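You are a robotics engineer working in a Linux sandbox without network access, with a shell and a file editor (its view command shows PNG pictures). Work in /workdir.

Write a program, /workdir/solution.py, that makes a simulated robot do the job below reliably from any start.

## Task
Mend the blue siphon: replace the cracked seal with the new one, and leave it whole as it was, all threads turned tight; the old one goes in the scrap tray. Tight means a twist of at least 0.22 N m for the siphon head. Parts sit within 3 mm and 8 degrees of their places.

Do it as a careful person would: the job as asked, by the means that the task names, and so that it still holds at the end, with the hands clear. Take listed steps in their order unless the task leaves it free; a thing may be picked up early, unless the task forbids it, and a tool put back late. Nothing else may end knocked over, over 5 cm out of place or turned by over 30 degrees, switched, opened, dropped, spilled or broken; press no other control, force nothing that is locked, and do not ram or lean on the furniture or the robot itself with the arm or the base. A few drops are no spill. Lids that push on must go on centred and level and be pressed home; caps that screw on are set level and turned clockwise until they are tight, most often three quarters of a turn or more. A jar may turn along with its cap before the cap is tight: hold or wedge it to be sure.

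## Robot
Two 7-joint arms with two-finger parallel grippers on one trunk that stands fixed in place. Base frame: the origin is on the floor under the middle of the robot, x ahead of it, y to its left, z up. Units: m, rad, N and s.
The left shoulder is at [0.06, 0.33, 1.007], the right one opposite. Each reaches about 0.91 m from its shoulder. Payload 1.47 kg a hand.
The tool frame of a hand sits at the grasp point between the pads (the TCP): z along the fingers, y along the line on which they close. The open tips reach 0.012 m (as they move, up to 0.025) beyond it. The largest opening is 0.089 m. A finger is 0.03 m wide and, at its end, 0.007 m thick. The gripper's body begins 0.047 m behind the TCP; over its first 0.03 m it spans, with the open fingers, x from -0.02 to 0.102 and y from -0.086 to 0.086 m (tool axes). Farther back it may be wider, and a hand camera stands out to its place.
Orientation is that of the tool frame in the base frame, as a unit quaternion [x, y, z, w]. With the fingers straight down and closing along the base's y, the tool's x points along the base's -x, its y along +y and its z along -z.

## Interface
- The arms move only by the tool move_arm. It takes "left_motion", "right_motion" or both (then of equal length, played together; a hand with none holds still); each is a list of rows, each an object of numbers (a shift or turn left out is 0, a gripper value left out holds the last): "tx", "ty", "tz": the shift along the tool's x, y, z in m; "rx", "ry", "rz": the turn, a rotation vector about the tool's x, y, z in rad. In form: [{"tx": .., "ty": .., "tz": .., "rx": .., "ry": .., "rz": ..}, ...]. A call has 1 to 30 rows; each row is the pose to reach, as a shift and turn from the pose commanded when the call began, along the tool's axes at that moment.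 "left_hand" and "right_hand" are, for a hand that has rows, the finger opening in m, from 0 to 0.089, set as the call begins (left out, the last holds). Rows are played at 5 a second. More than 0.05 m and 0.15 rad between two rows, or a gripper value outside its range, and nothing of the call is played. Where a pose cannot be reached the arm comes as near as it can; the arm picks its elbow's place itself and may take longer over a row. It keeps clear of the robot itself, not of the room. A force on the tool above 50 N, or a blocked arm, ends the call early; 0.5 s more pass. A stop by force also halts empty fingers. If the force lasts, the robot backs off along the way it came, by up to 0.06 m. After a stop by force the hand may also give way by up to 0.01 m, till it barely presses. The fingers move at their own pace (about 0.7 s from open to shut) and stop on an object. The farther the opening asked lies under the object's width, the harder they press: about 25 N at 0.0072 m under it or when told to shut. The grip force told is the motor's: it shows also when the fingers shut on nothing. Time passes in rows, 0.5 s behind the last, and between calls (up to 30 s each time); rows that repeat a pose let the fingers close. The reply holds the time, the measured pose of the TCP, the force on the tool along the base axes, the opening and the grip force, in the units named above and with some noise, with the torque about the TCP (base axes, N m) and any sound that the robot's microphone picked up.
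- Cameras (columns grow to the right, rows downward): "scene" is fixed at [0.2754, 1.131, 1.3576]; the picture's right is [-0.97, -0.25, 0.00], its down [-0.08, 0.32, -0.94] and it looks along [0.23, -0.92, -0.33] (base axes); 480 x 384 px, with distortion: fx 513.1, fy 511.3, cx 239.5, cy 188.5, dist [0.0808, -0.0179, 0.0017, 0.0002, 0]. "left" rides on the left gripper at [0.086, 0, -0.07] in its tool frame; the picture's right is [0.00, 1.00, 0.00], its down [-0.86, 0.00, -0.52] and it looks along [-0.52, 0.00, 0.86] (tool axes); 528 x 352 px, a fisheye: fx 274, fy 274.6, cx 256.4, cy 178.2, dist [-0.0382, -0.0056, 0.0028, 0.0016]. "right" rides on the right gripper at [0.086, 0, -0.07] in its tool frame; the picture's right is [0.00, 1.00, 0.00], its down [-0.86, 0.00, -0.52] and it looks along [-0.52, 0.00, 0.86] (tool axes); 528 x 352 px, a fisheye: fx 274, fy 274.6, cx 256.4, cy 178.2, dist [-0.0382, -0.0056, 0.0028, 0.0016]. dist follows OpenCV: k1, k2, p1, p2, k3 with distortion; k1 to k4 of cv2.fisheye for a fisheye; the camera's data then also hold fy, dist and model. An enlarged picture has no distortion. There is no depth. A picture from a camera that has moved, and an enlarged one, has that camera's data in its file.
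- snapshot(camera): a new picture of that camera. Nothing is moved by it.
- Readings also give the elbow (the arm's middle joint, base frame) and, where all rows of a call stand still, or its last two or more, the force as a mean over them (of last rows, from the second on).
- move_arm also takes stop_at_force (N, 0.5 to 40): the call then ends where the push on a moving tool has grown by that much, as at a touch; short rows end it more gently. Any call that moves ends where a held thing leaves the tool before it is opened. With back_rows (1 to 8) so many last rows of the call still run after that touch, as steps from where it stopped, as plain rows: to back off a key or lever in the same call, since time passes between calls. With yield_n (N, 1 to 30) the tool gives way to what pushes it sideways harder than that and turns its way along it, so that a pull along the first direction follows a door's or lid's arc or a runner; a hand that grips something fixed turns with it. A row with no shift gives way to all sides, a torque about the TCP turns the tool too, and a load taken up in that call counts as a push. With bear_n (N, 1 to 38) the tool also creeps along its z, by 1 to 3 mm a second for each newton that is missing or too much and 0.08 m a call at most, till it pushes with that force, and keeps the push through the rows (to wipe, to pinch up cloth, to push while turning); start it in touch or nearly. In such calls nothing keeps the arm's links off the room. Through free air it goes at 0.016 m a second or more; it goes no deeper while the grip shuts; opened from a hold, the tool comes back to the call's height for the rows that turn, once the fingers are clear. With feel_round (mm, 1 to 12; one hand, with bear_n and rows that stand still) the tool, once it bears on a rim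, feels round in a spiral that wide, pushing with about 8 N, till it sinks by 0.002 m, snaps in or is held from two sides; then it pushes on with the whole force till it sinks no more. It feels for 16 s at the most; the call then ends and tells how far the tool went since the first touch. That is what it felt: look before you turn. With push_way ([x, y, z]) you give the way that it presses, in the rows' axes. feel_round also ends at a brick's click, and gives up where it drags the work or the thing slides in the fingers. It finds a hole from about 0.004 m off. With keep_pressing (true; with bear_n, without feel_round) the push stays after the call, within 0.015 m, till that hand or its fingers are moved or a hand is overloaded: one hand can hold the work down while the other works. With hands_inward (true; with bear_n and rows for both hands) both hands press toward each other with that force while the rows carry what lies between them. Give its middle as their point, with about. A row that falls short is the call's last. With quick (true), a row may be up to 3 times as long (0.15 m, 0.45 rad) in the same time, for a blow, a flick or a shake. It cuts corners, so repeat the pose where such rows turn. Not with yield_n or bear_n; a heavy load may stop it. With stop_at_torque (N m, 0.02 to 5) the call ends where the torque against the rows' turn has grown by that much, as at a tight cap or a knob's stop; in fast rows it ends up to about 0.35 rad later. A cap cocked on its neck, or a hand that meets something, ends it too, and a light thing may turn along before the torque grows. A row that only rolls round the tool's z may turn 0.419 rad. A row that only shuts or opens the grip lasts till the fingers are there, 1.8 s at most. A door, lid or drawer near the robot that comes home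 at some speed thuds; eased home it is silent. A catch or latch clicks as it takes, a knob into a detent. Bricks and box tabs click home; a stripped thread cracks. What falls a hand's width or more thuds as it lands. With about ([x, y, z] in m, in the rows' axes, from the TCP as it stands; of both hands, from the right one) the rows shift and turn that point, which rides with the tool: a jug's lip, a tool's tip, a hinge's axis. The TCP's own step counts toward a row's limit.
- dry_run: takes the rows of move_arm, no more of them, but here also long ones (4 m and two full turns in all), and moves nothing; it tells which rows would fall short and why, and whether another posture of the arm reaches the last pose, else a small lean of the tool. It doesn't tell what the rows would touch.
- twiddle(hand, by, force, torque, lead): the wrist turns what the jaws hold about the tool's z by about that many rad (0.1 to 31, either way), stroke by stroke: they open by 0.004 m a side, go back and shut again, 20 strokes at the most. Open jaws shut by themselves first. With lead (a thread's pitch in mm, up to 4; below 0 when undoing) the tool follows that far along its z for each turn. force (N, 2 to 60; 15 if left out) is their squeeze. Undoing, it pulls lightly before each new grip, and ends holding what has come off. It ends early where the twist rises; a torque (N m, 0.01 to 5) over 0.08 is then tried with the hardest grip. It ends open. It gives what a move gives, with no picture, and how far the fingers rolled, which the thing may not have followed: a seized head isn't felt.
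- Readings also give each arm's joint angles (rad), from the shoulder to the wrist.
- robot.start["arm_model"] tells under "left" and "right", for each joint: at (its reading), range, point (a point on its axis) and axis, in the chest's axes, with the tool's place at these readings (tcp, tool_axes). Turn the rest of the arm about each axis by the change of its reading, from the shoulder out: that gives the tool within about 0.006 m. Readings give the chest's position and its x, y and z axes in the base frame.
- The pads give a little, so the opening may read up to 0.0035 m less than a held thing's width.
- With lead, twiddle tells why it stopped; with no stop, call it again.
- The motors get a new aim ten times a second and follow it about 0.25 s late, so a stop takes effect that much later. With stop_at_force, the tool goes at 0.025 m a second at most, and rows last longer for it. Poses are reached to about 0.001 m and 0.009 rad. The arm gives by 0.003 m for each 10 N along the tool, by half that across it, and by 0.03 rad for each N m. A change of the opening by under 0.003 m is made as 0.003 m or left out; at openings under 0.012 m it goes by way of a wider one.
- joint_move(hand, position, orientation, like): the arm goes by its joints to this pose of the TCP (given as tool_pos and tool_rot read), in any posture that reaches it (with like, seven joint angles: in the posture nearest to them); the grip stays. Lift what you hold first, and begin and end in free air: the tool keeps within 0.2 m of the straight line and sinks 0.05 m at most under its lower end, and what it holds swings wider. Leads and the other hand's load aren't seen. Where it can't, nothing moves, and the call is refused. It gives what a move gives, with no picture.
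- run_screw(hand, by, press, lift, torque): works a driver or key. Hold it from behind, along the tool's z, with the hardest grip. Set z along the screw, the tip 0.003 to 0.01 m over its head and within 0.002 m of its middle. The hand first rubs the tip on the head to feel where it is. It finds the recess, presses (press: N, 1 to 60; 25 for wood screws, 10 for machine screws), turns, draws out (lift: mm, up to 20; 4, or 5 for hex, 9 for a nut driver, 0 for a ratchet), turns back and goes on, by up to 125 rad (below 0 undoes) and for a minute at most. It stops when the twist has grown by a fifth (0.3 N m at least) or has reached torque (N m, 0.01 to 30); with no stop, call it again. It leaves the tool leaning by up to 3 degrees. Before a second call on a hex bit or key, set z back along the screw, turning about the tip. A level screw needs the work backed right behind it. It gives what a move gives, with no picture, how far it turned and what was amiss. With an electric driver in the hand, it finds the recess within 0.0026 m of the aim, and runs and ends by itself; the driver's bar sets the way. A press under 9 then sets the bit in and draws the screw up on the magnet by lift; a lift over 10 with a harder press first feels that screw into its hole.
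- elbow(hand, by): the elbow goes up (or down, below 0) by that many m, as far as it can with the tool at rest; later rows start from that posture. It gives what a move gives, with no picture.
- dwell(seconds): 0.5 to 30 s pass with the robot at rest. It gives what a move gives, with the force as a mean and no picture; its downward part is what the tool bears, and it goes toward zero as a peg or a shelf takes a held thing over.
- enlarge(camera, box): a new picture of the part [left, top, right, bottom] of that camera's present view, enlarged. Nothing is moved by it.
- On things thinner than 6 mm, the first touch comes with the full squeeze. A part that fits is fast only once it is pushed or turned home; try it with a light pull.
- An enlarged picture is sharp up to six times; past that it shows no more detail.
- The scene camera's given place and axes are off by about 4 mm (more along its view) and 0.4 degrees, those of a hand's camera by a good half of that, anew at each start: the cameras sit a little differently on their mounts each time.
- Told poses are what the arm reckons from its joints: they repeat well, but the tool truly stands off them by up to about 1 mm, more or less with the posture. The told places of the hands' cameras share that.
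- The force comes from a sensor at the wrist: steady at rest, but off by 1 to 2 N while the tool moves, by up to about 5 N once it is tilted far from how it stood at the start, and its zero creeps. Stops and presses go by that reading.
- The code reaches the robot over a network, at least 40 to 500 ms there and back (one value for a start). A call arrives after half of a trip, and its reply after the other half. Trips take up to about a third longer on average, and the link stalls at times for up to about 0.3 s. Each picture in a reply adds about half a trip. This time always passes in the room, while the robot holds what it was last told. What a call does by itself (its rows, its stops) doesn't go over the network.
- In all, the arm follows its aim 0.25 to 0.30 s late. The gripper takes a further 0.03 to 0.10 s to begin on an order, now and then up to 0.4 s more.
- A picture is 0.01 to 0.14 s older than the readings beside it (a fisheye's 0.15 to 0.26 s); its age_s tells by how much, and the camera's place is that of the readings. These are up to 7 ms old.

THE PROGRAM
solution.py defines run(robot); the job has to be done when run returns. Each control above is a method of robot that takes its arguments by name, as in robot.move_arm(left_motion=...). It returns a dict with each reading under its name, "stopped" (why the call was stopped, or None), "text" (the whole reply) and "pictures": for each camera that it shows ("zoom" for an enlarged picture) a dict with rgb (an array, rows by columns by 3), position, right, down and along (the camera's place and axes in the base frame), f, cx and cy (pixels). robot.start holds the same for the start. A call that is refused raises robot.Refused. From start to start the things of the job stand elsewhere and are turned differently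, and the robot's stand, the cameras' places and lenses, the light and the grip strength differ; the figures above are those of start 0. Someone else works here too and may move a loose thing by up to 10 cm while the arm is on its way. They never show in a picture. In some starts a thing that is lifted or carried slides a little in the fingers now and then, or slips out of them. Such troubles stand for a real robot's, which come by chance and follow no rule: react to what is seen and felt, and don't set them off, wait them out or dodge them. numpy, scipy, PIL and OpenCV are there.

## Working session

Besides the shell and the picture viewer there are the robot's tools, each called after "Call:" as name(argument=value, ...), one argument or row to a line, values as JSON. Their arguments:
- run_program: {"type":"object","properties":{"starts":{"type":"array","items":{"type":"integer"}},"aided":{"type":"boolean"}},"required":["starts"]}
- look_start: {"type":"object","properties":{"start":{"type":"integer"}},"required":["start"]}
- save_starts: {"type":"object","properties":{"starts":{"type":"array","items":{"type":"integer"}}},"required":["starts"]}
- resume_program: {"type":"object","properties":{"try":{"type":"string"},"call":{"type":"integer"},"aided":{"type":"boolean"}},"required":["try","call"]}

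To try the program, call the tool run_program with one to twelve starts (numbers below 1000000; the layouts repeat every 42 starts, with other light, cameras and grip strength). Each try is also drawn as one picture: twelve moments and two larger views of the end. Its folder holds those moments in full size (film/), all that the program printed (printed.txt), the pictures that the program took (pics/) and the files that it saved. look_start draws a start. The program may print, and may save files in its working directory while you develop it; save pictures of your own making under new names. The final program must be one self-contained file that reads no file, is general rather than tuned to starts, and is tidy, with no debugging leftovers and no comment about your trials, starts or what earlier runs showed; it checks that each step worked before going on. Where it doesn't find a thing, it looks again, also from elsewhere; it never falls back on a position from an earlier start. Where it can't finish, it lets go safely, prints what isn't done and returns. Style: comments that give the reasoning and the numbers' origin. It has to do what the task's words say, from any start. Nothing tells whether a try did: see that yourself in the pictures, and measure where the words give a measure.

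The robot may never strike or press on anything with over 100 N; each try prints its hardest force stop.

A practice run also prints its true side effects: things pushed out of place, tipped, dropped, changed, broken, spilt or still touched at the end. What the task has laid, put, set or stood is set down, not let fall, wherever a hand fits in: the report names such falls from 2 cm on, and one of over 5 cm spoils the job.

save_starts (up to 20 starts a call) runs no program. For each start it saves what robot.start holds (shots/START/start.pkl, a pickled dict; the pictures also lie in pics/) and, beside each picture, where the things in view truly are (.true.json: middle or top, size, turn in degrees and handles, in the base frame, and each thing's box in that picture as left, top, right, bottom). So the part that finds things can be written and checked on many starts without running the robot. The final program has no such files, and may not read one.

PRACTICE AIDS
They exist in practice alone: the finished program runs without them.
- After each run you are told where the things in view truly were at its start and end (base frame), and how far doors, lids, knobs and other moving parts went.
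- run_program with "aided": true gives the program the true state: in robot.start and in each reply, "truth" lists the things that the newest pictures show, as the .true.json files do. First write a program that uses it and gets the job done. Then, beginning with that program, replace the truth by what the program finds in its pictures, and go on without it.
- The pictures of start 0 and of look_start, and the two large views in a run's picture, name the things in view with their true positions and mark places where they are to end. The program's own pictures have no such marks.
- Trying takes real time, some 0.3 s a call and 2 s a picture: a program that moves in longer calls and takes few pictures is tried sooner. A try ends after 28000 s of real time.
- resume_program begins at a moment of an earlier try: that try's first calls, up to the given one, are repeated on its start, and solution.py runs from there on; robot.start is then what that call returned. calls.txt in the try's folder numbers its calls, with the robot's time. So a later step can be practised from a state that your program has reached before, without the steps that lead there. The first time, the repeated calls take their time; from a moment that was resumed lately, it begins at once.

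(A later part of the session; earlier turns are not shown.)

```bash
cd /workdir; sed -n '420,830p' src/p5_job.py
```

```text
        arm.hold(part, self.lies.pop(part))
        if part in self.stack:
            self.stack.remove(part)
        start = arm.pose
        arm.go(raised(start, 0.012), step=0.003, free=False)
        arm.go(raised(start, HOVER + 0.005), step=0.01)

    def recover(self):
        """After a slip: get the hands clear, and find out where and how the part has come to lie."""
        arm = next(arm for arm in self.arms if arm.load)
        part, xy = arm.load, middle(arm.load, arm.carried())[:2]
        arm.load = None
        arm.go(arm.within_reach(raised(arm.pose, 0.05)), step=0.01)
        arm.fingers(part.gape)
        floor = {"table": TABLE}.get(self.support(at(xy, TABLE)), LINER)
        if apart(xy, self.flask) < 0.03:
            floor = part.seat + (LOOSE if part is HEAD else 0.0)
        self.lies[part] = resting(part, xy, floor)
        self.let_flask_go()
        self.check(arm, part)

    # Setting down ----------------------------------------------------------------------------------------

    @staticmethod
    def set_pose(arm, xy, floor, yaw, tilt):
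        """The pose that has the load's band over xy and its lowest corner on the floor."""
        axes = tool_axes(yaw, tilt)
        lie = Lie(axes @ arm.grip.foot, axes @ arm.grip.axes)
        return Pose(at(xy[:2] - middle(arm.load, lie)[:2], floor - floor_of(arm.load, lie)), yaw, tilt)

    def lower(self, arm, pose):
        """Lower the load until it touches. Returns how far above the pose that was; NaN if it never did."""
        # The head's foot has to pass over the valve, which stands 0.036 above it.
        self.travel(arm, raised(pose, HOVER + (0.025 if arm.load is HEAD else 0.0)))
        stopped = (arm.go(raised(pose, 0.025), step=0.005, stop_at_force=4)
                   or arm.go(raised(pose, 0.011), step=0.003, stop_at_force=4)
                   or arm.go(raised(pose, -0.011), step=0.001, free=False, stop_at_force=3))
        return np.nan if stopped in (None, FELL_SHORT) else arm.pos[2] - pose.pos[2]

    def insert(self, arm, yaw, tilt):
        """Bring the loaded seal or valve home. Where that fails, draw it back and return False.

        The fits have about a millimetre of play, and camera and arm are off by as much. Feeling round in touch
        would rock the flask along. So the part is lifted and tried again, each time where the opening most
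        likely is, given where that was seen and where the part has been stopped so far.
        """
        part, opening = arm.load, self.lies[self.stack[-1]].foot[:2]
        pose = self.set_pose(arm, opening, part.seat, yaw, tilt)
        short = self.lower(arm, pose)
        offsets = square((0, 0), 0.004, 0.0001)
        chance = np.exp(-np.linalg.norm(offsets, axis=-1) / 0.0008)
        for _ in range(24):
            missed = arm.carried().foot[:2] - opening
            self.note("  tap", missed * 1000, short * 1000)
            if not part.catch < short < part.catch + 0.007:
                break
            chance *= 1 - 0.95 * np.exp(-(np.linalg.norm(offsets - missed, axis=-1) / 0.001)**4)
            # The blur stands for the 0.0004 by which the arm strays from its aim.
            aim = pose._replace(pos=pose.pos + at(peak(cv2.GaussianBlur(chance, (0, 0), 4), offsets)[0], 0.0))
            arm.go(raised(aim, short + 0.003))
            arm.go(raised(aim, -0.006), step=0.001, free=False, stop_at_force=3)
            short = arm.pos[2] - pose.pos[2]
        if -0.005 < short <= part.catch:
            return True
        arm.go(raised(arm.pose, HOVER), step=0.005)
        return False

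    def let_go(self, arm, floor):
        part, lie = arm.load, arm.carried()
        arm.load = None
        self.lies[part] = resting(part, middle(part, lie), floor, yaw_of(lie.axes))
        # A seal springs back by 0.003; this opening frees it and still fits into the tray.
        arm.fingers(part.gape if part is HEAD else arm.width + 0.014)
        arm.go(raised(arm.pose, HOVER + (0.02 if part is HEAD else 0.0)), step=0.01)

    def set_aside(self, arm):
        """Stand the load on the table, as nearly upright as the hand can turn it."""
        axis = arm.grip.axes[:, 2]
        tilt = table_tilt(axis)

        def yaws(point):
            inward = np.mean(arm.yaw_range(point))
            if tilt > 30 * DEG:
                # Slantwise, since fingers in line with the forearm flip the wrist over; and the wrist, which is
                # then low and 0.2 behind the fingers, stays away from the flask.
                slants = inward + np.array([-90, -75, -60, 60, 75, 90]) * DEG
                return [yaw for yaw in slants if apart(point[:2] + 0.2 * heading(yaw), self.flask) > 0.15]
            # What will lie again is laid crosswise, where the hand can tilt either way.
            if endwise(axis):
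                return inward + np.array([-20, 0, 20]) * DEG
            if abs(righting_tilt(axis) - tilt) > 20 * DEG:
                return inward + np.array([-90, 90]) * DEG
            return None

        for _ in range(3):
            xy, yaw = self.free_spot(arm, arm.load, tilt, yaws)
            if np.isfinite(self.lower(arm, self.set_pose(arm, xy, TABLE, yaw, tilt))):
                return self.let_go(arm, TABLE)
            self.bare &= np.linalg.norm(FIELD - xy, axis=-1) > 0.03        # there is no table under it
            arm.go(raised(arm.pose, HOVER), step=0.01)
        raise Unfinished(f"the {arm.load.name} could not be set down")

    def put_in_tray(self, arm):
        tilt = arm.pose.tilt
        xy = self.find(arm, TRAY).foot
        stances = self.stances(arm, arm.load, resting(arm.load, xy, LINER), tilt)
        if stances and np.isfinite(self.lower(arm, self.set_pose(arm, xy, LINER, stances[0][1].yaw, tilt))):
            self.let_go(arm, LINER)
            self.find(arm, TRAY)        # it may have been moved while the hand was on its way
        else:
            self.set_aside(arm)

    def put_in_flask(self, arm):
        part, tilt = arm.load, righting_tilt(arm.grip.axes[:, 2])
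        stances = self.stances(arm, part, resting(part, self.flask, part.seat), tilt)
        if stances:
            self.find_flask(arm, stances[0][1].yaw)
            stances = self.stances(arm, part, resting(part, self.flask, part.seat), tilt)
        if stances and self.is_next(part) and self.insert(arm, stances[0][1].yaw, tilt):
            self.let_go(arm, part.seat)
        else:
            self.set_aside(arm)

    def is_next(self, part):
        """Whether the flask holds just what belongs under this part."""
        return self.stack + [part] == MENDED[:len(self.stack) + 1]

    def rests_on(self, part):
        return self.support(middle(part, self.lies[part]))

    def check(self, arm, part, yaw=None):
        """Look at a loose part. True if it turns out to be home in the flask."""
        lie = self.find(arm, part, yaw)
        # Upright and within its play of the opening's middle, a seal or valve can only be in that opening.
        if (part is not HEAD and self.is_next(part) and lie.upright and self.rests_on(part) == "flask"
                and apart(lie.foot, self.lies[self.stack[-1]].foot) < 0.003):
            self.stack.append(part)
        return part in self.stack

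    def move(self, part, goal):
        """One try at bringing a loose part to its goal: "table", "tray" or "flask"."""
        # Only what stands upright is gripped truly enough to go into the flask.
        if goal == "flask" and not self.lies[part].upright:
            goal = "table"
        options = self.choose_hand(part, goal)
        if not options:         # then it is set aside first, where there is more room
            goal, options = "table", self.choose_hand(part, "table")
        if not options:
            raise Unfinished(f"neither hand has the reach and the room to move the {part.name}")
        arm, pose = options[0]
        if self.take(arm, part, pose):
            {"table": self.set_aside, "tray": self.put_in_tray, "flask": self.put_in_flask}[goal](arm)
            self.check(arm, part)

    def note(self, *a):
        pass

    # Holding the flask -----------------------------------------------------------------------------------

    def neck_pose(self, yaw, back=0.0):
        # 0.003 short of the axis, the camera under the hand stays 0.005 off the flask's body.
        return Pose(at(self.flask - (0.003 + back) * heading(yaw), NECK_GRIP), yaw, -90 * DEG)

    def holding_yaw(self):
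        """The bearing along which the holder reaches for the neck: from its own side, clear of the rest."""
        holder = self.holder
        straight = bearing(at(self.flask, 0) - holder.shoulder)
        options = []
        for swing in np.arange(30, 91, 5) * DEG:
            yaw = holder.wound(at(self.flask, 0), straight - holder.sign * swing)
            way = [self.neck_pose(yaw, back) for back in np.arange(0, 0.13, 0.02)]
            gap = clearance(way, hand_balls(0.075), self.columns("flask", "table", *self.stack), self.board).min()
            if gap > 0 and holder.slack(way[0]) > 0.01:
                options.append((100 * max(0.015 - gap, 0) + 100 * max(0.05 - holder.slack(way[0]), 0)
                                + abs(swing - 55 * DEG) + 3 * max(abs(wrap(yaw)) - 75 * DEG, 0), yaw))
        if not options:
            raise Unfinished("there is no way to the flask's neck for the holding hand")
        return min(options)[1]

    def hold_flask(self, look_yaw=None):
        """The holder grips the neck; the turner's camera guides it and then measures the held flask."""
        holder = self.holder
        self.park(holder)
        self.find_flask(self.turner, look_yaw)
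        for _ in range(3):
            yaw, before = self.holding_yaw(), self.flask
            self.holding = True
            stopped = (holder.go(raised(self.neck_pose(yaw, 0.2), 0.08), opening=0.075)
                       or holder.go(self.neck_pose(yaw, 0.09)))
            self.find_flask(self.turner, look_yaw)
            if not (stopped or apart(before, self.flask) > 0.02 or holder.go(self.neck_pose(yaw, 0.07))
                    or holder.go(self.neck_pose(yaw), step=0.005, stop_at_force=5)):
                holder.fingers(NECK_WIDTH - CLAMP)
                if abs(holder.width - NECK_WIDTH) < 0.005:
                    self.find_flask(self.turner, look_yaw)
                    return
            self.let_flask_go()
            self.find_flask(self.turner, look_yaw)
        raise Unfinished("the flask's neck could not be gripped")

    def let_flask_go(self):
        if not self.holding:
            return
        holder, start = self.holder, self.holder.pose
        self.holding = False
        holder.fingers(0.075)
        back = at(-heading(start.yaw), 0.0)
        holder.go(start._replace(pos=start.pos + 0.09 * back), step=0.02)
        holder.go(raised(start._replace(pos=start.pos + 0.2 * back), 0.08))
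        holder.go(self.rest_pose(holder))

    # The thread ------------------------------------------------------------------------------------------

    def turn_head(self, turn):
        """Note that the head has turned, anticlockwise above 0, and followed its thread."""
        lie = self.lies[HEAD]
        self.undone += turn
        self.lies[HEAD] = resting(HEAD, lie.foot, HEAD.seat + LOOSE * np.clip(self.undone / THREAD, 0, 1),
                                  yaw_of(lie.axes) + turn)

    def grip_head(self, which):
        """Grip the head on the flask, at the lowest (0) or the highest (-1) yaw that suits."""
        turner = self.turner
        for _ in range(3):
            lie = self.lies[HEAD]
            pose = grip_pose(HEAD, lie, self.grip_yaws(turner, HEAD, lie)[which], 0.0)
            turner.go(raised(pose, 0.06)._replace(yaw=turner.pose.yaw))
            turner.go(raised(pose, 0.06))
            if self.close_on(turner, HEAD, pose, CLAMP):
                return
            self.find_flask(turner)
        raise Unfinished("the head could not be gripped")

    def stroke(self, turn, **options):
        """Turn the gripped head, following the thread. Returns why the stroke stopped early, or None."""
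        turner, start = self.turner, self.turner.pose
        rise = LOOSE * (np.clip((self.undone + turn) / THREAD, 0, 1) - np.clip(self.undone / THREAD, 0, 1))
        stopped = turner.go(Pose(start.pos + rise * UP, start.yaw + turn, 0.0), free=False, **options)
        self.turn_head(turner.pose.yaw - start.yaw)
        return stopped

    def leave_head(self):
        self.turner.fingers(HEAD.gape)
        self.turner.go(raised(self.turner.pose, 0.06), step=0.02)

    def watch_head(self):
        """See by the lever how far the head has really turned: while it is tight, it may slip in the fingers."""
        lie = self.lies[HEAD]
        view = self.turner.close_up(lie.place(HEAD.top * UP), 0.07)
        lies = [resting(HEAD, lie.foot, lie.foot[2], yaw_of(lie.axes) + slip * DEG) for slip in range(-90, 91, 10)]
        share, seen = settle(view, HEAD.shape, match(view, HEAD.shape, lies, 0.005)[0][1], SLIDE, SPIN)
        self.note("slip", share, wrap(yaw_of(seen.axes) - yaw_of(lie.axes)) / DEG)
        if share > 0.3:
            self.turn_head(wrap(yaw_of(seen.axes) - yaw_of(lie.axes)))

    def take_head_off(self):
        turner = self.turner
        self.park(self.holder)
        turner.fingers(HEAD.gape)
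        self.hold_flask()
        if self.first_yaw is None:
            self.first_yaw = yaw_of(self.lies[HEAD].axes)
        high = turner.yaw_range(at(self.flask, 0), 12 * DEG)[1]
        for _ in range(14):         # a stroke is half a turn or more, so this is twice the thread
            self.grip_head(0)
            self.stroke(min(high - turner.pose.yaw, max(THREAD + 45 * DEG - self.undone, 60 * DEG)))
            if self.undone > THREAD + 20 * DEG:
                # A light pull shows whether the thread has let go.
                seated = turner.pose
                if not turner.go(raised(seated, 0.005), step=0.001, free=False, stop_at_force=4):
                    turner.go(seated, step=0.002, free=False, stop_at_force=4)
                    break
                turner.go(seated, free=False)
            self.leave_head()
            self.watch_head()
        else:
            raise Unfinished("the head doesn't come off")
        self.let_flask_go()
        turner.fingers(HEAD.width - PINCH)
        self.lift(turner, HEAD)
        self.set_aside(turner)
        self.find(turner, HEAD)

    def set_head_on(self):
        """Fetch the head and set it on the thread's start. True with it there, still gripped, and the flask held."""
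        turner, lie = self.turner, self.lies[HEAD]
        # The thread takes the head at any yaw and is tight THREAD later: so this yaw ends as the first one was.
        turn = self.first_yaw + THREAD - yaw_of(lie.axes)
        low, high = turner.yaw_range(at(self.flask, 0), 12 * DEG)
        yaws = [yaw + np.array([0, -15, 15]) * DEG for yaw in self.grip_yaws(turner, HEAD, lie)]
        stances = [(cost + 3 * abs(np.sin(pose.yaw - yaw_of(lie.axes))), pose) for cost, pose in
                   self.stances(turner, HEAD, lie, 0.0, np.concatenate(yaws))
                   if low + 15 * DEG < turner.wound(at(self.flask, 0), pose.yaw + turn) < high - 5 * DEG]
        if not (lie.upright and stances):
            self.move(HEAD, "table")
            return False
        if not self.take(turner, HEAD, min(stances, key=lambda stance: stance[0])[1]):
            return False
        yaw = turner.wound(at(self.flask, 0), turner.pose.yaw + self.first_yaw + THREAD - yaw_of(turner.carried().axes))
        self.hold_flask(yaw)
        if self.is_next(HEAD):
            pose = self.set_pose(turner, self.flask, HEAD.seat + LOOSE, yaw, 0.0)
            short = self.lower(turner, pose)
            # The collar has a third of a millimetre of play. Metal slides on metal, and the flask is held.
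            for _ in range(3):
                self.note("short", short * 1000, (turner.carried().foot[:2] - self.flask) * 1000)
                if HEAD.catch < short < HEAD.catch + 0.007:
                    turner.feel_round(0.004, 8)
                    short = turner.pos[2] - pose.pos[2]
            if -0.005 < short <= HEAD.catch:
                lie = turner.carried()
                self.shift_flask(lie.foot[:2] - self.flask)
                self.lies[HEAD] = resting(HEAD, self.flask, HEAD.seat + LOOSE, yaw_of(lie.axes))
                self.stack.append(HEAD)
                self.undone, turner.load = THREAD, None
                turner.fingers(HEAD.width - CLAMP)
                return True
            turner.go(raised(turner.pose, HOVER + 0.02), step=0.005)
        self.let_flask_go()
        self.set_aside(turner)
        self.find(turner, HEAD)
        return False

    def screw_head_down(self):
        """Turn the gripped head until the twist rises. True if that was at the thread's end."""
        turner = self.turner
        low = turner.yaw_range(at(self.flask, 0), 12 * DEG)[0]
        stopped = None
        for _ in range(12):
            # The twist builds up over the last 28 degrees, by 0.0135 N m each. These are turned slowly, so that
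            # the stop at 0.3 N m, which takes effect 0.25 s late, leaves about 0.35: well over the 0.22 asked.
            fast = min(turner.pose.yaw - low, self.undone - 45 * DEG)
            if fast > DEG:
                stopped = self.stroke(-fast, stop_at_torque=0.3)
            slow = min(turner.pose.yaw - low, self.undone + 2 * np.pi)
            if not stopped and slow > DEG:
                stopped = self.stroke(-slow, stop_at_torque=0.3, turn_step=0.04)
            self.leave_head()
            self.note("undone", self.undone / DEG, stopped)
            if stopped or self.undone < -350 * DEG:     # a thread that took late ends up to a turn later
                break
            self.grip_head(-1)
        self.let_flask_go()
        return bool(stopped) and self.undone < 60 * DEG

    # The whole -------------------------------------------------------------------------------------------

    def step(self):
        """Do what comes next, going by where the parts were last seen. So a step that failed is done again."""
        askew = [part for part in (HEAD, VALVE, NEW_SEAL) if part not in self.stack and self.rests_on(part) == "flask"]
        if HEAD in self.stack:
            self.take_head_off()
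        elif askew:
            self.move(askew[0], "table")
        elif OLD_SEAL in self.stack and VALVE in self.stack:
            self.move(VALVE, "table")
        elif self.rests_on(OLD_SEAL) != "tray":
            self.move(OLD_SEAL, "tray")
        elif NEW_SEAL not in self.stack:
            self.move(NEW_SEAL, "flask")
        elif VALVE not in self.stack:
            self.move(VALVE, "flask")
        elif self.set_head_on():
            self.tight = self.screw_head_down()

    def mend(self):
        self.survey()
        self.turner, self.holder = sorted(self.arms, key=lambda arm: apart(arm.shoulder, self.flask))
        for _ in range(24):         # six steps where nothing goes wrong
            try:
                self.step()
            except Dropped:
                self.recover()
            if self.tight:
                for arm in self.arms:
                    self.park(arm)
                return
        raise Unfinished("the same step keeps failing")

    def give_up(self):
        """Set down what is in the hands, let the flask go and draw back, each as far as that still works."""
        troubles = Unfinished, Dropped, self.robot.Refused
        with suppress(*troubles):
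            self.let_flask_go()
        for arm in self.arms:
            with suppress(*troubles):
                if arm.load:
                    self.set_aside(arm)
                arm.fingers(HEAD.gape)
                if self.lies:
                    self.park(arm)

    def undone_steps(self):
        steps = {"the cracked seal into the scrap tray": OLD_SEAL in self.lies and self.rests_on(OLD_SEAL) == "tray",
                 "the new seal into the flask": NEW_SEAL in self.stack,
                 "the valve into the new seal": NEW_SEAL in self.stack and VALVE in self.stack,
                 "the head back on, tight": self.tight}
        return [step for step, done in steps.items() if not done]


def run(robot):
    job = Job(robot)
    try:
        job.mend()
    except (Unfinished, Dropped, robot.Refused) as trouble:
        print(f"Stopped: {trouble}.")
        job.give_up()
    left = job.undone_steps()
    print("Not done: " + "; ".join(left) + "." if left else "The siphon is mended.")
```

```bash
cd /workdir; cat src/p3_fine.py src/p4_arm.py
```

```text
# ---------------------------------------------------------------------------------------------------------
# Measuring things from close by: a model's outline is laid onto the edges in the picture.
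# ---------------------------------------------------------------------------------------------------------
# A tone is the least of some weighted sums of log red, log green, log blue and 1. Logarithms make it the same
# in sun and shade; the weights make the step from the surroundings to the thing about 1 or more.
TONES = {"red": [(2, -2, 0, 0)], "yellow": [(0, 2, -2, 0), (-3, 3, 0, 2.4)], "grey": [(3, 0, -3, 0)],
         "dark": [(0, 0, -2, 0), (-2, 0, 0, 1), (3, 0, -3, 2.25)], "bright": [(2, 0, 0, 0)]}
# Steel on the blue table makes such a step too. So an edge counts only where the tone inside it reaches this
# much: half of what the part's own paint has at its palest.
PALEST = {"red": 0.5, "yellow": 0.6, "dark": 1.0, "grey": -np.inf, "bright": -np.inf}

# The ways a fit may move its model: each row is a shift and a turn, in the base frame.
SLIDE, RISE, SPIN = np.eye(6)[:2], np.eye(6)[2:3], np.eye(6)[5:]


class Patch:
    """The tones that a view shows around a point, laid on the level plane through that point."""

    def __init__(self, view, tones, centre, half, cell):
        self.eye, self.level, self.cell = view.position, centre[2], cell
        grid = square(centre, half, cell).transpose(1, 0, 2)
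        self.corner = grid[0, 0]
        blur = max(0.5 * cell * view.picture["f"] / np.linalg.norm(centre - self.eye), 0.8)
        # 4 % of full brightness is added so that the grain in dark places doesn't count.
        logs = cv2.GaussianBlur(np.log(view.rgb.astype(np.float32) / 255 + 0.04), (0, 0), blur)
        logs = np.where(view.sees(at(grid, self.level))[..., None], view.sample(at(grid, self.level), logs), np.nan)
        self.images = {tone: np.min([logs @ np.float32(form[:3]) + form[3] for form in TONES[tone]], axis=0)
                       for tone in tones}

    def flat(self, points):
        rays = points - self.eye
        return (self.eye[:2] + rays[..., :2] / rays[..., 2:] * (self.level - self.eye[2]) - self.corner) / self.cell

    def outline(self, pieces, lie, spacing):
        """Points on the pieces' common outline, their outward directions in the patch, and their weights.

        Lower edges weigh less: seen at a glancing angle, the wall above them mirrors what lies around it.
        """
        solids = [lie.place(piece) for piece in pieces]
        flats = [self.flat(solid).astype(np.float32) for solid in solids]
        hulls = [cv2.convexHull(flat, returnPoints=False)[:, 0] for flat in flats]
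        found = []
        for solid, flat, hull in zip(solids, flats, hulls):
            ring = np.r_[hull, hull[0]]
            sides = np.diff(flat[ring], axis=0)
            marks = np.r_[0, np.cumsum(np.linalg.norm(sides, axis=1))]
            along = np.arange(spacing / 2 / self.cell, marks[-1], spacing / self.cell)
            side = sides[np.searchsorted(marks, along) - 1]
            normals = side[:, ::-1] * [1, -1] / np.linalg.norm(side, axis=1, keepdims=True)
            points = np.stack([np.interp(along, marks, values) for values in solid[ring].T], axis=1)
            weights = np.where(points[:, 2] > solid[:, 2].mean() - 0.005, 1.0, 0.25)
            free = [all(cv2.pointPolygonTest(f[h], tuple(pixel), False) < 0 for f, h in zip(flats, hulls))
                    for pixel in self.flat(points) + normals * 0.0005 / self.cell]
            found.append((points[free], normals[free], weights[free]))
        return map(np.concatenate, zip(*found))


def extent(shape, lie):
    """The middle of a shape as it lies, and its radius about that."""
    points = lie.place(np.concatenate([piece for pieces in shape.values() for piece in pieces]))
    centre = (points.min(axis=0) + points.max(axis=0)) / 2
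    return centre, np.linalg.norm(points - centre, axis=1).max()


def match(view, shape, lies, reach, count=1):
    """Shift each lie over level ground, by up to reach, to where most of its outline is on edges.

    Returns pairs of that share and the lie, the best first; for each lie, count such places.
    """
    cell, band = 0.001, 2           # the tone is compared 2 mm inside and outside the outline
    centre, size = extent(shape, lies[0])
    patch = Patch(view, shape, centre, reach + 3 * size + 0.04, cell)
    n = round(reach / cell)
    shifts = square((0, 0), n * cell, cell).transpose(1, 0, 2)
    results = []
    for lie in lies:
        score, total = np.zeros(shifts.shape[:2], np.float32), 0.0
        for tone, pieces in shape.items():
            points, normals, weights = patch.outline(pieces, lie, 0.002)
            pairs = patch.flat(points)[:, None] + np.array([[-band], [band]]) * normals[:, None]
            for pair, weight in zip(np.rint(pairs).astype(int), weights):
                inner, outer = (patch.images[tone][v - n:v + n + 1, u - n:u + n + 1] for u, v in pair)
                score += weight * np.fmin(np.fmax(inner - outer, 0), 1) * (inner > PALEST[tone])
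            total += weights.sum()
        score = cv2.GaussianBlur(score / total, (0, 0), 1.0)
        # What lies above the patch's plane is nearer to the camera, so it moves by less.
        scale = (patch.eye[2] - points[:, 2].mean()) / (patch.eye[2] - patch.level)
        for _ in range(count):
            shift, best = peak(score, shifts)
            results.append((best, lie.shifted(at(shift * scale, 0.0))))
            score[np.linalg.norm(shifts - shift, axis=-1) < 2 * size] = 0
    return sorted(results, key=lambda result: -result[0])


def settle(view, shape, lie, *freedoms):
    """Draw the outline onto the nearest edges.

    Returns the share of the outline that ends within 0.4 mm of an edge, and the lie.
    """
    cell, freedoms = 0.0002, np.concatenate(freedoms)
    centre, size = extent(shape, lie)
    patch = Patch(view, shape, centre, 1.3 * size + 0.012, cell)
    for reach in (0.003, 0.002, 0.001, 0.001):
        pivot = extent(shape, lie)[0]
        offsets = np.arange(-round(reach / cell) - 1, round(reach / cell) + 2)
        found = []
        for tone, pieces in shape.items():
            points, normals, weights = patch.outline(pieces, lie, 0.0006)
            pixels = patch.flat(points)
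            probes = (pixels[:, None] + offsets[:, None] * normals[:, None]).astype(np.float32)
            profile = cv2.remap(patch.images[tone], probes[..., 0], probes[..., 1], cv2.INTER_LINEAR,
                                borderMode=cv2.BORDER_REPLICATE)
            fall = np.fmax(profile[:, :-2] - profile[:, 2:], 0) * (profile > PALEST[tone]).any(axis=1)[:, None]
            fall *= np.abs(np.arange(fall.shape[1]) - fall.argmax(axis=1)[:, None]) <= 2
            steps = fall.sum(axis=1) / 2
            misses = cell * (fall @ offsets[1:-1]) / (2 * steps + 1e-9)
            speeds = freedoms[:, None, :3] + np.cross(freedoms[:, None, 3:], points - pivot)
            slopes = ((patch.flat(points + 1e-5 * speeds) - pixels) * normals).sum(axis=-1).T * cell / 1e-5
            found.append((slopes, misses, np.minimum(steps, 1), weights))
        slopes, misses, steps, weights = map(np.concatenate, zip(*found))
        amounts = np.zeros(len(freedoms))
        for spread in np.geomspace(reach, 0.0002, 8):        # edges of other things count less and less
            trust = np.sqrt(weights * steps / (1 + ((misses - slopes @ amounts) / spread)**2))
            amounts = np.linalg.lstsq(slopes * trust[:, None], misses * trust, rcond=1e-4)[0]
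        shift, turn = np.split(amounts @ freedoms, 2)
        if np.linalg.norm(shift) > 0.015 or np.linalg.norm(turn) > 0.6:      # there is no such thing here
            return 0.0, lie
        turn = Rotation.from_rotvec(turn).as_matrix()
        lie = Lie(pivot + turn @ (lie.foot - pivot) + shift, turn @ lie.axes)
    return np.average((np.abs(misses - slopes @ amounts) < 0.0004) & (steps > 0.25), weights=weights), lie


def recognise(view, thing, guess, reach):
    """How the thing lies, if it is within reach of the guess, else None. Its height comes from its size."""
    xy, floor, face = middle(thing, guess), floor_of(thing, guess), thing.face or thing.shape
    freedoms = [SLIDE] + [SPIN] * (len(thing.yaws) > 1)
    score, rough = match(view, face, [resting(thing, xy, floor, yaw * DEG) for yaw in thing.yaws], reach)[0]
    share, lie = settle(view, face, rough, *freedoms)
    if thing.leans:         # with its height free, an outline may also swell onto the edge of what lies under it
        free_share, free = settle(view, face, rough, *freedoms, RISE)
        if free_share > share - 0.05 and abs(free.foot[2] - floor) < 0.015:
            share, lie = free_share, free
    fits = [(share if score > 0.4 else 0.0, lie)]
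    # Nine tenths of a round part's outline lie on edges, but only seven tenths of the head's, which is partly
    # grey on grey. With a quarter less, the thing may have tipped.
    if thing.leans and fits[0][0] < (0.55 if thing is HEAD else 0.68):
        for lean in thing.leans:
            lies = [resting(thing, xy, floor, yaw * DEG, lean * DEG) for yaw in range(0, 360, 15)]
            for score, lie in match(view, thing.shape, lies, reach)[:4]:
                # A round part looks the same however it is turned about its own axis.
                turns = np.c_[np.zeros((3, 3)), lie.axes.T][:3 if thing is HEAD else 2]
                share, tipped = settle(view, thing.shape, lie, SLIDE, turns)
                if score > 0.4 and not tipped.upright:
                    fits.append((share - 0.1, tipped))          # it has more ways to fit by chance
    share, lie = max(fits, key=lambda fit: fit[0])
    if share < (0.35 if thing in (HEAD, TRAY) else 0.5):
        return None
    if thing is not HEAD and not lie.upright:       # a round part: let its x axis lie the way it leans
        axis = lie.axes[:, 2]
        lie = resting(thing, middle(thing, lie), floor, bearing(axis), np.arccos(np.clip(axis[2], -1, 1)))
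    return lie


def levelled(view, thing, lie, floor):
    """The lie, moved along the line of sight until it rests on a floor of this height."""
    ray = lie.place(thing.top * UP) - view.position
    return lie.shifted(ray * (floor - floor_of(thing, lie)) / ray[2])


# ---------------------------------------------------------------------------------------------------------
# The arms
# ---------------------------------------------------------------------------------------------------------
# A pose of the TCP. At tilt 0 the fingers point down and the hand's camera looks along the bearing yaw;
# tilt leans the hand about the line on which the fingers close, so that a round part stays upright in them.
# At tilt -90 degrees the fingers are level and point along yaw, with the camera underneath.
# yaw is not wrapped, because the last joint has only one turn: it says which way round the wrist is wound.
Pose = namedtuple("Pose", "pos yaw tilt")

CAMERA = np.array([0.086, 0.0, -0.07])      # in the tool frame
ARM_SPAN = 0.648                            # shoulder to wrist at full stretch, by robot.start["arm_model"]
WRIST_BACK, WRIST_SIDE = 0.247, 0.076       # the wrist lies so far behind the TCP and beside the tool's axis
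ROW_TURN = 0.14                             # the rows' limit is 0.15 rad
FELL_SHORT = "the arm fell short"


def tool_axes(yaw, tilt=0.0):
    c, s = np.cos(yaw), np.sin(yaw)
    return np.array([[-c, -s, 0], [-s, c, 0], [0, 0, -1.0]]) @ Rotation.from_rotvec([0, tilt, 0]).as_matrix()


def raised(pose, by):
    return pose._replace(pos=pose.pos + by * UP)


def between(a, b, share):
    return Pose(*(x + (y - x) * share for x, y in zip(a, b)))


def tip_length(opening):
    """How far the finger tips reach beyond the TCP: they swing on links of 0.055, so 0.012 to 0.025."""
    return np.sqrt(0.055**2 - (opening / 2 - 0.009)**2) - 0.030


class Arm:
    """One arm, driven by poses in the base frame.

    Rows count from the pose last commanded, which no reply tells. So that pose is reckoned here (aim_pos,
    aim_axes), and drawn toward the measured one after each free move: the next move then makes up for
    what friction and rounding have left over.
    """

    def __init__(self, robot, side):
        self.robot, self.side = robot, side
        self.sign = 1 if side == "left" else -1
        self.shoulder = np.array([0.06, 0.33 * self.sign, 1.007])
        self.read(robot.start)
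        self.aim_pos, self.aim_axes = self.pos, self.axes
        self.opening = self.width
        self.pose = Pose(self.pos, self.wound(self.pos, self.measured_yaw(0.0)), 0.0)
        self.load = None            # the part in the fingers
        self.grip = None            # and how it lies in the tool frame
        self.camera_error = None    # tool frame; known once the camera has seen a thing from two sides

    def read(self, reply):
        self.pos = np.array(reply[self.side + "_tool_pos"], float)
        self.axes = Rotation.from_quat(reply[self.side + "_tool_rot"]).as_matrix()
        self.joints = np.array(reply[self.side + "_joint angles"], float)
        self.width = reply[self.side + "_grip_width"]
        self.gripping = reply[self.side + "_gripper_force"] > 2       # empty fingers read under 0.5 N

    def measured_yaw(self, near):
        return near + wrap(yaw_of(self.axes) - near)

    def hold(self, part, lie):
        """Note a part as gripped. The pads have drawn it to the middle between them."""
        grip = Lie(self.axes.T @ (lie.foot - self.pos), self.axes.T @ lie.axes)
        self.load, self.grip = part, grip.shifted([0, -middle(part, grip)[1], 0])

    def carried(self):
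        return Lie(self.pos + self.axes @ self.grip.foot, self.axes @ self.grip.axes)

    # What the arm can do ---------------------------------------------------------------------------------

    def yaw_range(self, pos, margin=20 * DEG):
        """The last joint stops where the camera comes round between the hand and the shoulder."""
        middle = bearing(pos - self.shoulder) + self.sign * np.pi
        return middle - np.pi + margin, middle + np.pi - margin

    def wound(self, pos, yaw):
        """The same yaw, as the wrist has to be wound for it."""
        middle = np.mean(self.yaw_range(pos))
        return middle + wrap(yaw - middle)

    def slack(self, pose):
        """How much farther the arm could stretch."""
        along = tool_axes(pose.yaw, pose.tilt)[:, 2]
        way = pose.pos - WRIST_BACK * along - self.shoulder
        lengthwise = way @ along
        return ARM_SPAN - np.hypot(lengthwise, np.linalg.norm(way - lengthwise * along) - WRIST_SIDE)

    def within_reach(self, pose):
        """The pose, drawn in toward the shoulder as far as the arm needs."""
        inward = at(heading(bearing(self.shoulder - pose.pos)), 0.0)
        for _ in range(3):
            pose = pose._replace(pos=pose.pos + inward * max(0.0, 0.006 - self.slack(pose)))
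        return pose

    # Moving ----------------------------------------------------------------------------------------------

    def play(self, poses, opening=None, **options):
        """One call of move_arm through these poses. Returns why it stopped early, or None."""
        rows = [np.r_[self.aim_axes.T @ (pose.pos - self.aim_pos),
                      Rotation.from_matrix(self.aim_axes.T @ tool_axes(pose.yaw, pose.tilt)).as_rotvec()]
                for pose in poses]
        options[self.side + "_motion"] = [dict(zip(("tx", "ty", "tz", "rx", "ry", "rz"), map(float, row)))
                                          for row in rows]
        if opening is not None:
            options[self.side + "_hand"] = self.opening = float(opening)
        reply = self.robot.move_arm(**options)
        self.read(reply)
        first, last = self.pose, poses[-1]
        stopped = reply["stopped"]
        if stopped or np.linalg.norm(self.pos - last.pos) > 0.008:
            yaw = self.measured_yaw((first.yaw + last.yaw) / 2)
            tilt = np.arctan2(self.axes[2, 0], -self.axes[2, 2])
            self.pose, self.aim_pos, self.aim_axes = Pose(self.pos, yaw, tilt), self.pos, self.axes
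            stopped = stopped or FELL_SHORT
        else:
            self.pose, self.aim_pos, self.aim_axes = last, last.pos, tool_axes(last.yaw, last.tilt)
        if self.load and ("left the tool" in (stopped or "") or not self.gripping):
            raise Dropped(f"the {self.load.name} has slipped out of the fingers")
        return stopped

    def go(self, goal, step=0.035, turn_step=ROW_TURN, free=True, opening=None, **options):
        """Go straight to a pose. free: nothing pushes on the tool, so its reading shows the aim's error."""
        start = self.pose
        turn = np.hypot(goal.yaw - start.yaw, goal.tilt - start.tilt)
        count = int(np.ceil(max(np.linalg.norm(goal.pos - start.pos) / step, turn / turn_step, 1e-9)))
        poses = [self.within_reach(between(start, goal, i / count)) for i in range(1, count)] + [goal]
        # 20 rows turn by less than half a turn, beyond which a rotation vector is ambiguous.
        size = int(np.ceil(count / np.ceil(count / (20 if turn > 2.8 else 30))))
        for first in range(0, count, size):
            stopped = self.play(poses[first:first + size], opening if first == 0 else None, **options)
            if stopped:
                return stopped
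        if free:
            self.aim_pos = self.aim_pos + 0.6 * (self.pos - self.aim_pos)
            error = Rotation.from_matrix(self.axes @ self.aim_axes.T).as_rotvec()
            self.aim_axes = Rotation.from_rotvec(0.4 * error).as_matrix() @ self.aim_axes
        return None

    @property
    def twisted(self):
        """Joints 1 and 3 drift in opposite ways when the elbow passes over the shoulder. They end at 3.05,
        and in that posture reaching out by 0.15 m takes joint 1 another 0.7 rad on."""
        return abs(self.joints[0]) > 2.3 or abs(self.joints[2]) > 2.9

    def untwist(self):
        """Swing into the plain posture, with shoulder, elbow and wrist in one upright plane. Needs free air."""
        pose = self.pose
        like = [-self.sign * bearing(pose.pos - self.shoulder), 0.4, 0.0, 1.6, 0.0, 1.3,
                self.sign * (pose.yaw - np.mean(self.yaw_range(pose.pos)))]
        turn = Rotation.from_matrix(tool_axes(pose.yaw, pose.tilt))
        self.read(self.robot.joint_move(hand=self.side, position=pose.pos.tolist(),
                                        orientation=turn.as_quat().tolist(), like=np.array(like).tolist()))
        self.aim_pos, self.aim_axes = self.pos, self.axes

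    def fingers(self, opening, rows=4):
        """Set the opening with the arm at rest; the fingers need up to 1.1 s, four rows and the pause after."""
        still = [dict(tx=0.0)] * rows
        self.read(self.robot.move_arm(**{self.side + "_motion": still, self.side + "_hand": float(opening)}))
        self.opening = opening

    def feel_round(self, radius, push):
        """Let the tool feel for an opening under its load; it stays wherever that leaves it."""
        self.read(self.robot.move_arm(**{self.side + "_motion": [dict(tx=0.0)] * 3},
                                      feel_round=1000 * radius, bear_n=push))
        self.pose, self.aim_pos, self.aim_axes = self.pose._replace(pos=self.pos), self.pos, self.axes

    # Looking ---------------------------------------------------------------------------------------------

    def camera_shift(self):
        return np.zeros(3) if self.camera_error is None else self.axes @ self.camera_error

    def steady(self):
        """A picture is up to 0.26 s older than its readings, and the arm creeps on for about a second."""
        self.read(self.robot.dwell(seconds=0.8))

    def snapshot(self):
        self.steady()
        return View(self.robot.snapshot(camera=self.side)["pictures"][self.side], self.camera_shift())

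    def close_up(self, point, radius):
        """An enlarged picture of a ball about this point."""
        lens = dict(self.robot.start["pictures"][self.side])
        # The camera looks 31 degrees inward from the fingers' direction.
        mount = np.array([[0, -0.856, -0.517], [1, 0, 0], [0, -0.517, 0.856]])
        lens["position"] = self.pos + self.axes @ CAMERA
        lens["right"], lens["down"], lens["along"] = (self.axes @ mount).T
        view = View(lens)
        if not view.sees(point):
            return self.snapshot()
        half = max(lens["f"] * radius / np.linalg.norm(point - view.position), 40)
        size = np.array(view.rgb.shape[1::-1])
        box = np.r_[np.maximum(view.project(point) - half, 0), np.minimum(view.project(point) + half, size)]
        self.steady()
        reply = self.robot.enlarge(camera=self.side, box=[float(edge) for edge in box])
        return View(reply["pictures"]["zoom"], self.camera_shift())


# ---------------------------------------------------------------------------------------------------------
# Room for the hand
# ---------------------------------------------------------------------------------------------------------
Column = namedtuple("Column", "xy radius bottom top")

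# Balls (x, y, z, radius in the tool frame) that cover the camera with its strut, the body and the wrist.
BODY_BALLS = [(*CAMERA, 0.026), (0.06, 0, -0.105, 0.02), (-0.045, 0, -0.13, 0.028), (0, 0, -0.2, 0.05),
              (0, 0, -0.25, 0.05)] + [(0, y, z, 0.042) for y in (-0.018, 0.018) for z in (-0.1, -0.15)]


def hand_balls(opening, load=None, tips=True):
    """Balls that cover the hand and its load; without tips, only what lies behind the fingers."""
    balls = BODY_BALLS + [(0, side * (opening / 2 + 0.022), -0.06, 0.022) for side in (-1, 1)]
    if tips:
        for side in (-1, 1):
            balls.append((0, side * (opening / 2 + 0.012), -0.015, 0.017))
            balls += [(x, side * (opening / 2 + 0.005), tip_length(opening) - 0.008, 0.008) for x in (-0.008, 0.008)]
        if load is HEAD:
            balls += [(0, 0, 0.016, 0.031)] + [(x, 0, z, 0.018) for x in (-0.045, 0.045) for z in (-0.02, 0.005)]
        elif load:
            balls.append((0, 0, 0.0335 - load.radius, load.radius))
    return np.array(balls, float)


def clearance(poses, balls, columns, board):
    """For each pose, the least gap between the balls and the columns or the instruction board."""
    centres = np.array([pose.pos + balls[:, :3] @ tool_axes(pose.yaw, pose.tilt).T for pose in poses])
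    # The board's foot runs across the table at x = board; it leans back by more than 25 degrees.
    gaps = (board - centres[..., 0]) * np.cos(25 * DEG) + (centres[..., 2] - TABLE) * np.sin(25 * DEG)
    for column in columns:
        beside = np.linalg.norm(centres[..., :2] - column.xy, axis=-1) - column.radius
        over = np.maximum(centres[..., 2] - column.top, column.bottom - centres[..., 2])
        outside = np.hypot(np.maximum(beside, 0), np.maximum(over, 0))
        gaps = np.minimum(gaps, outside + np.minimum(np.maximum(beside, over), 0))
    return (gaps - balls[:, 3]).min(axis=1)
```

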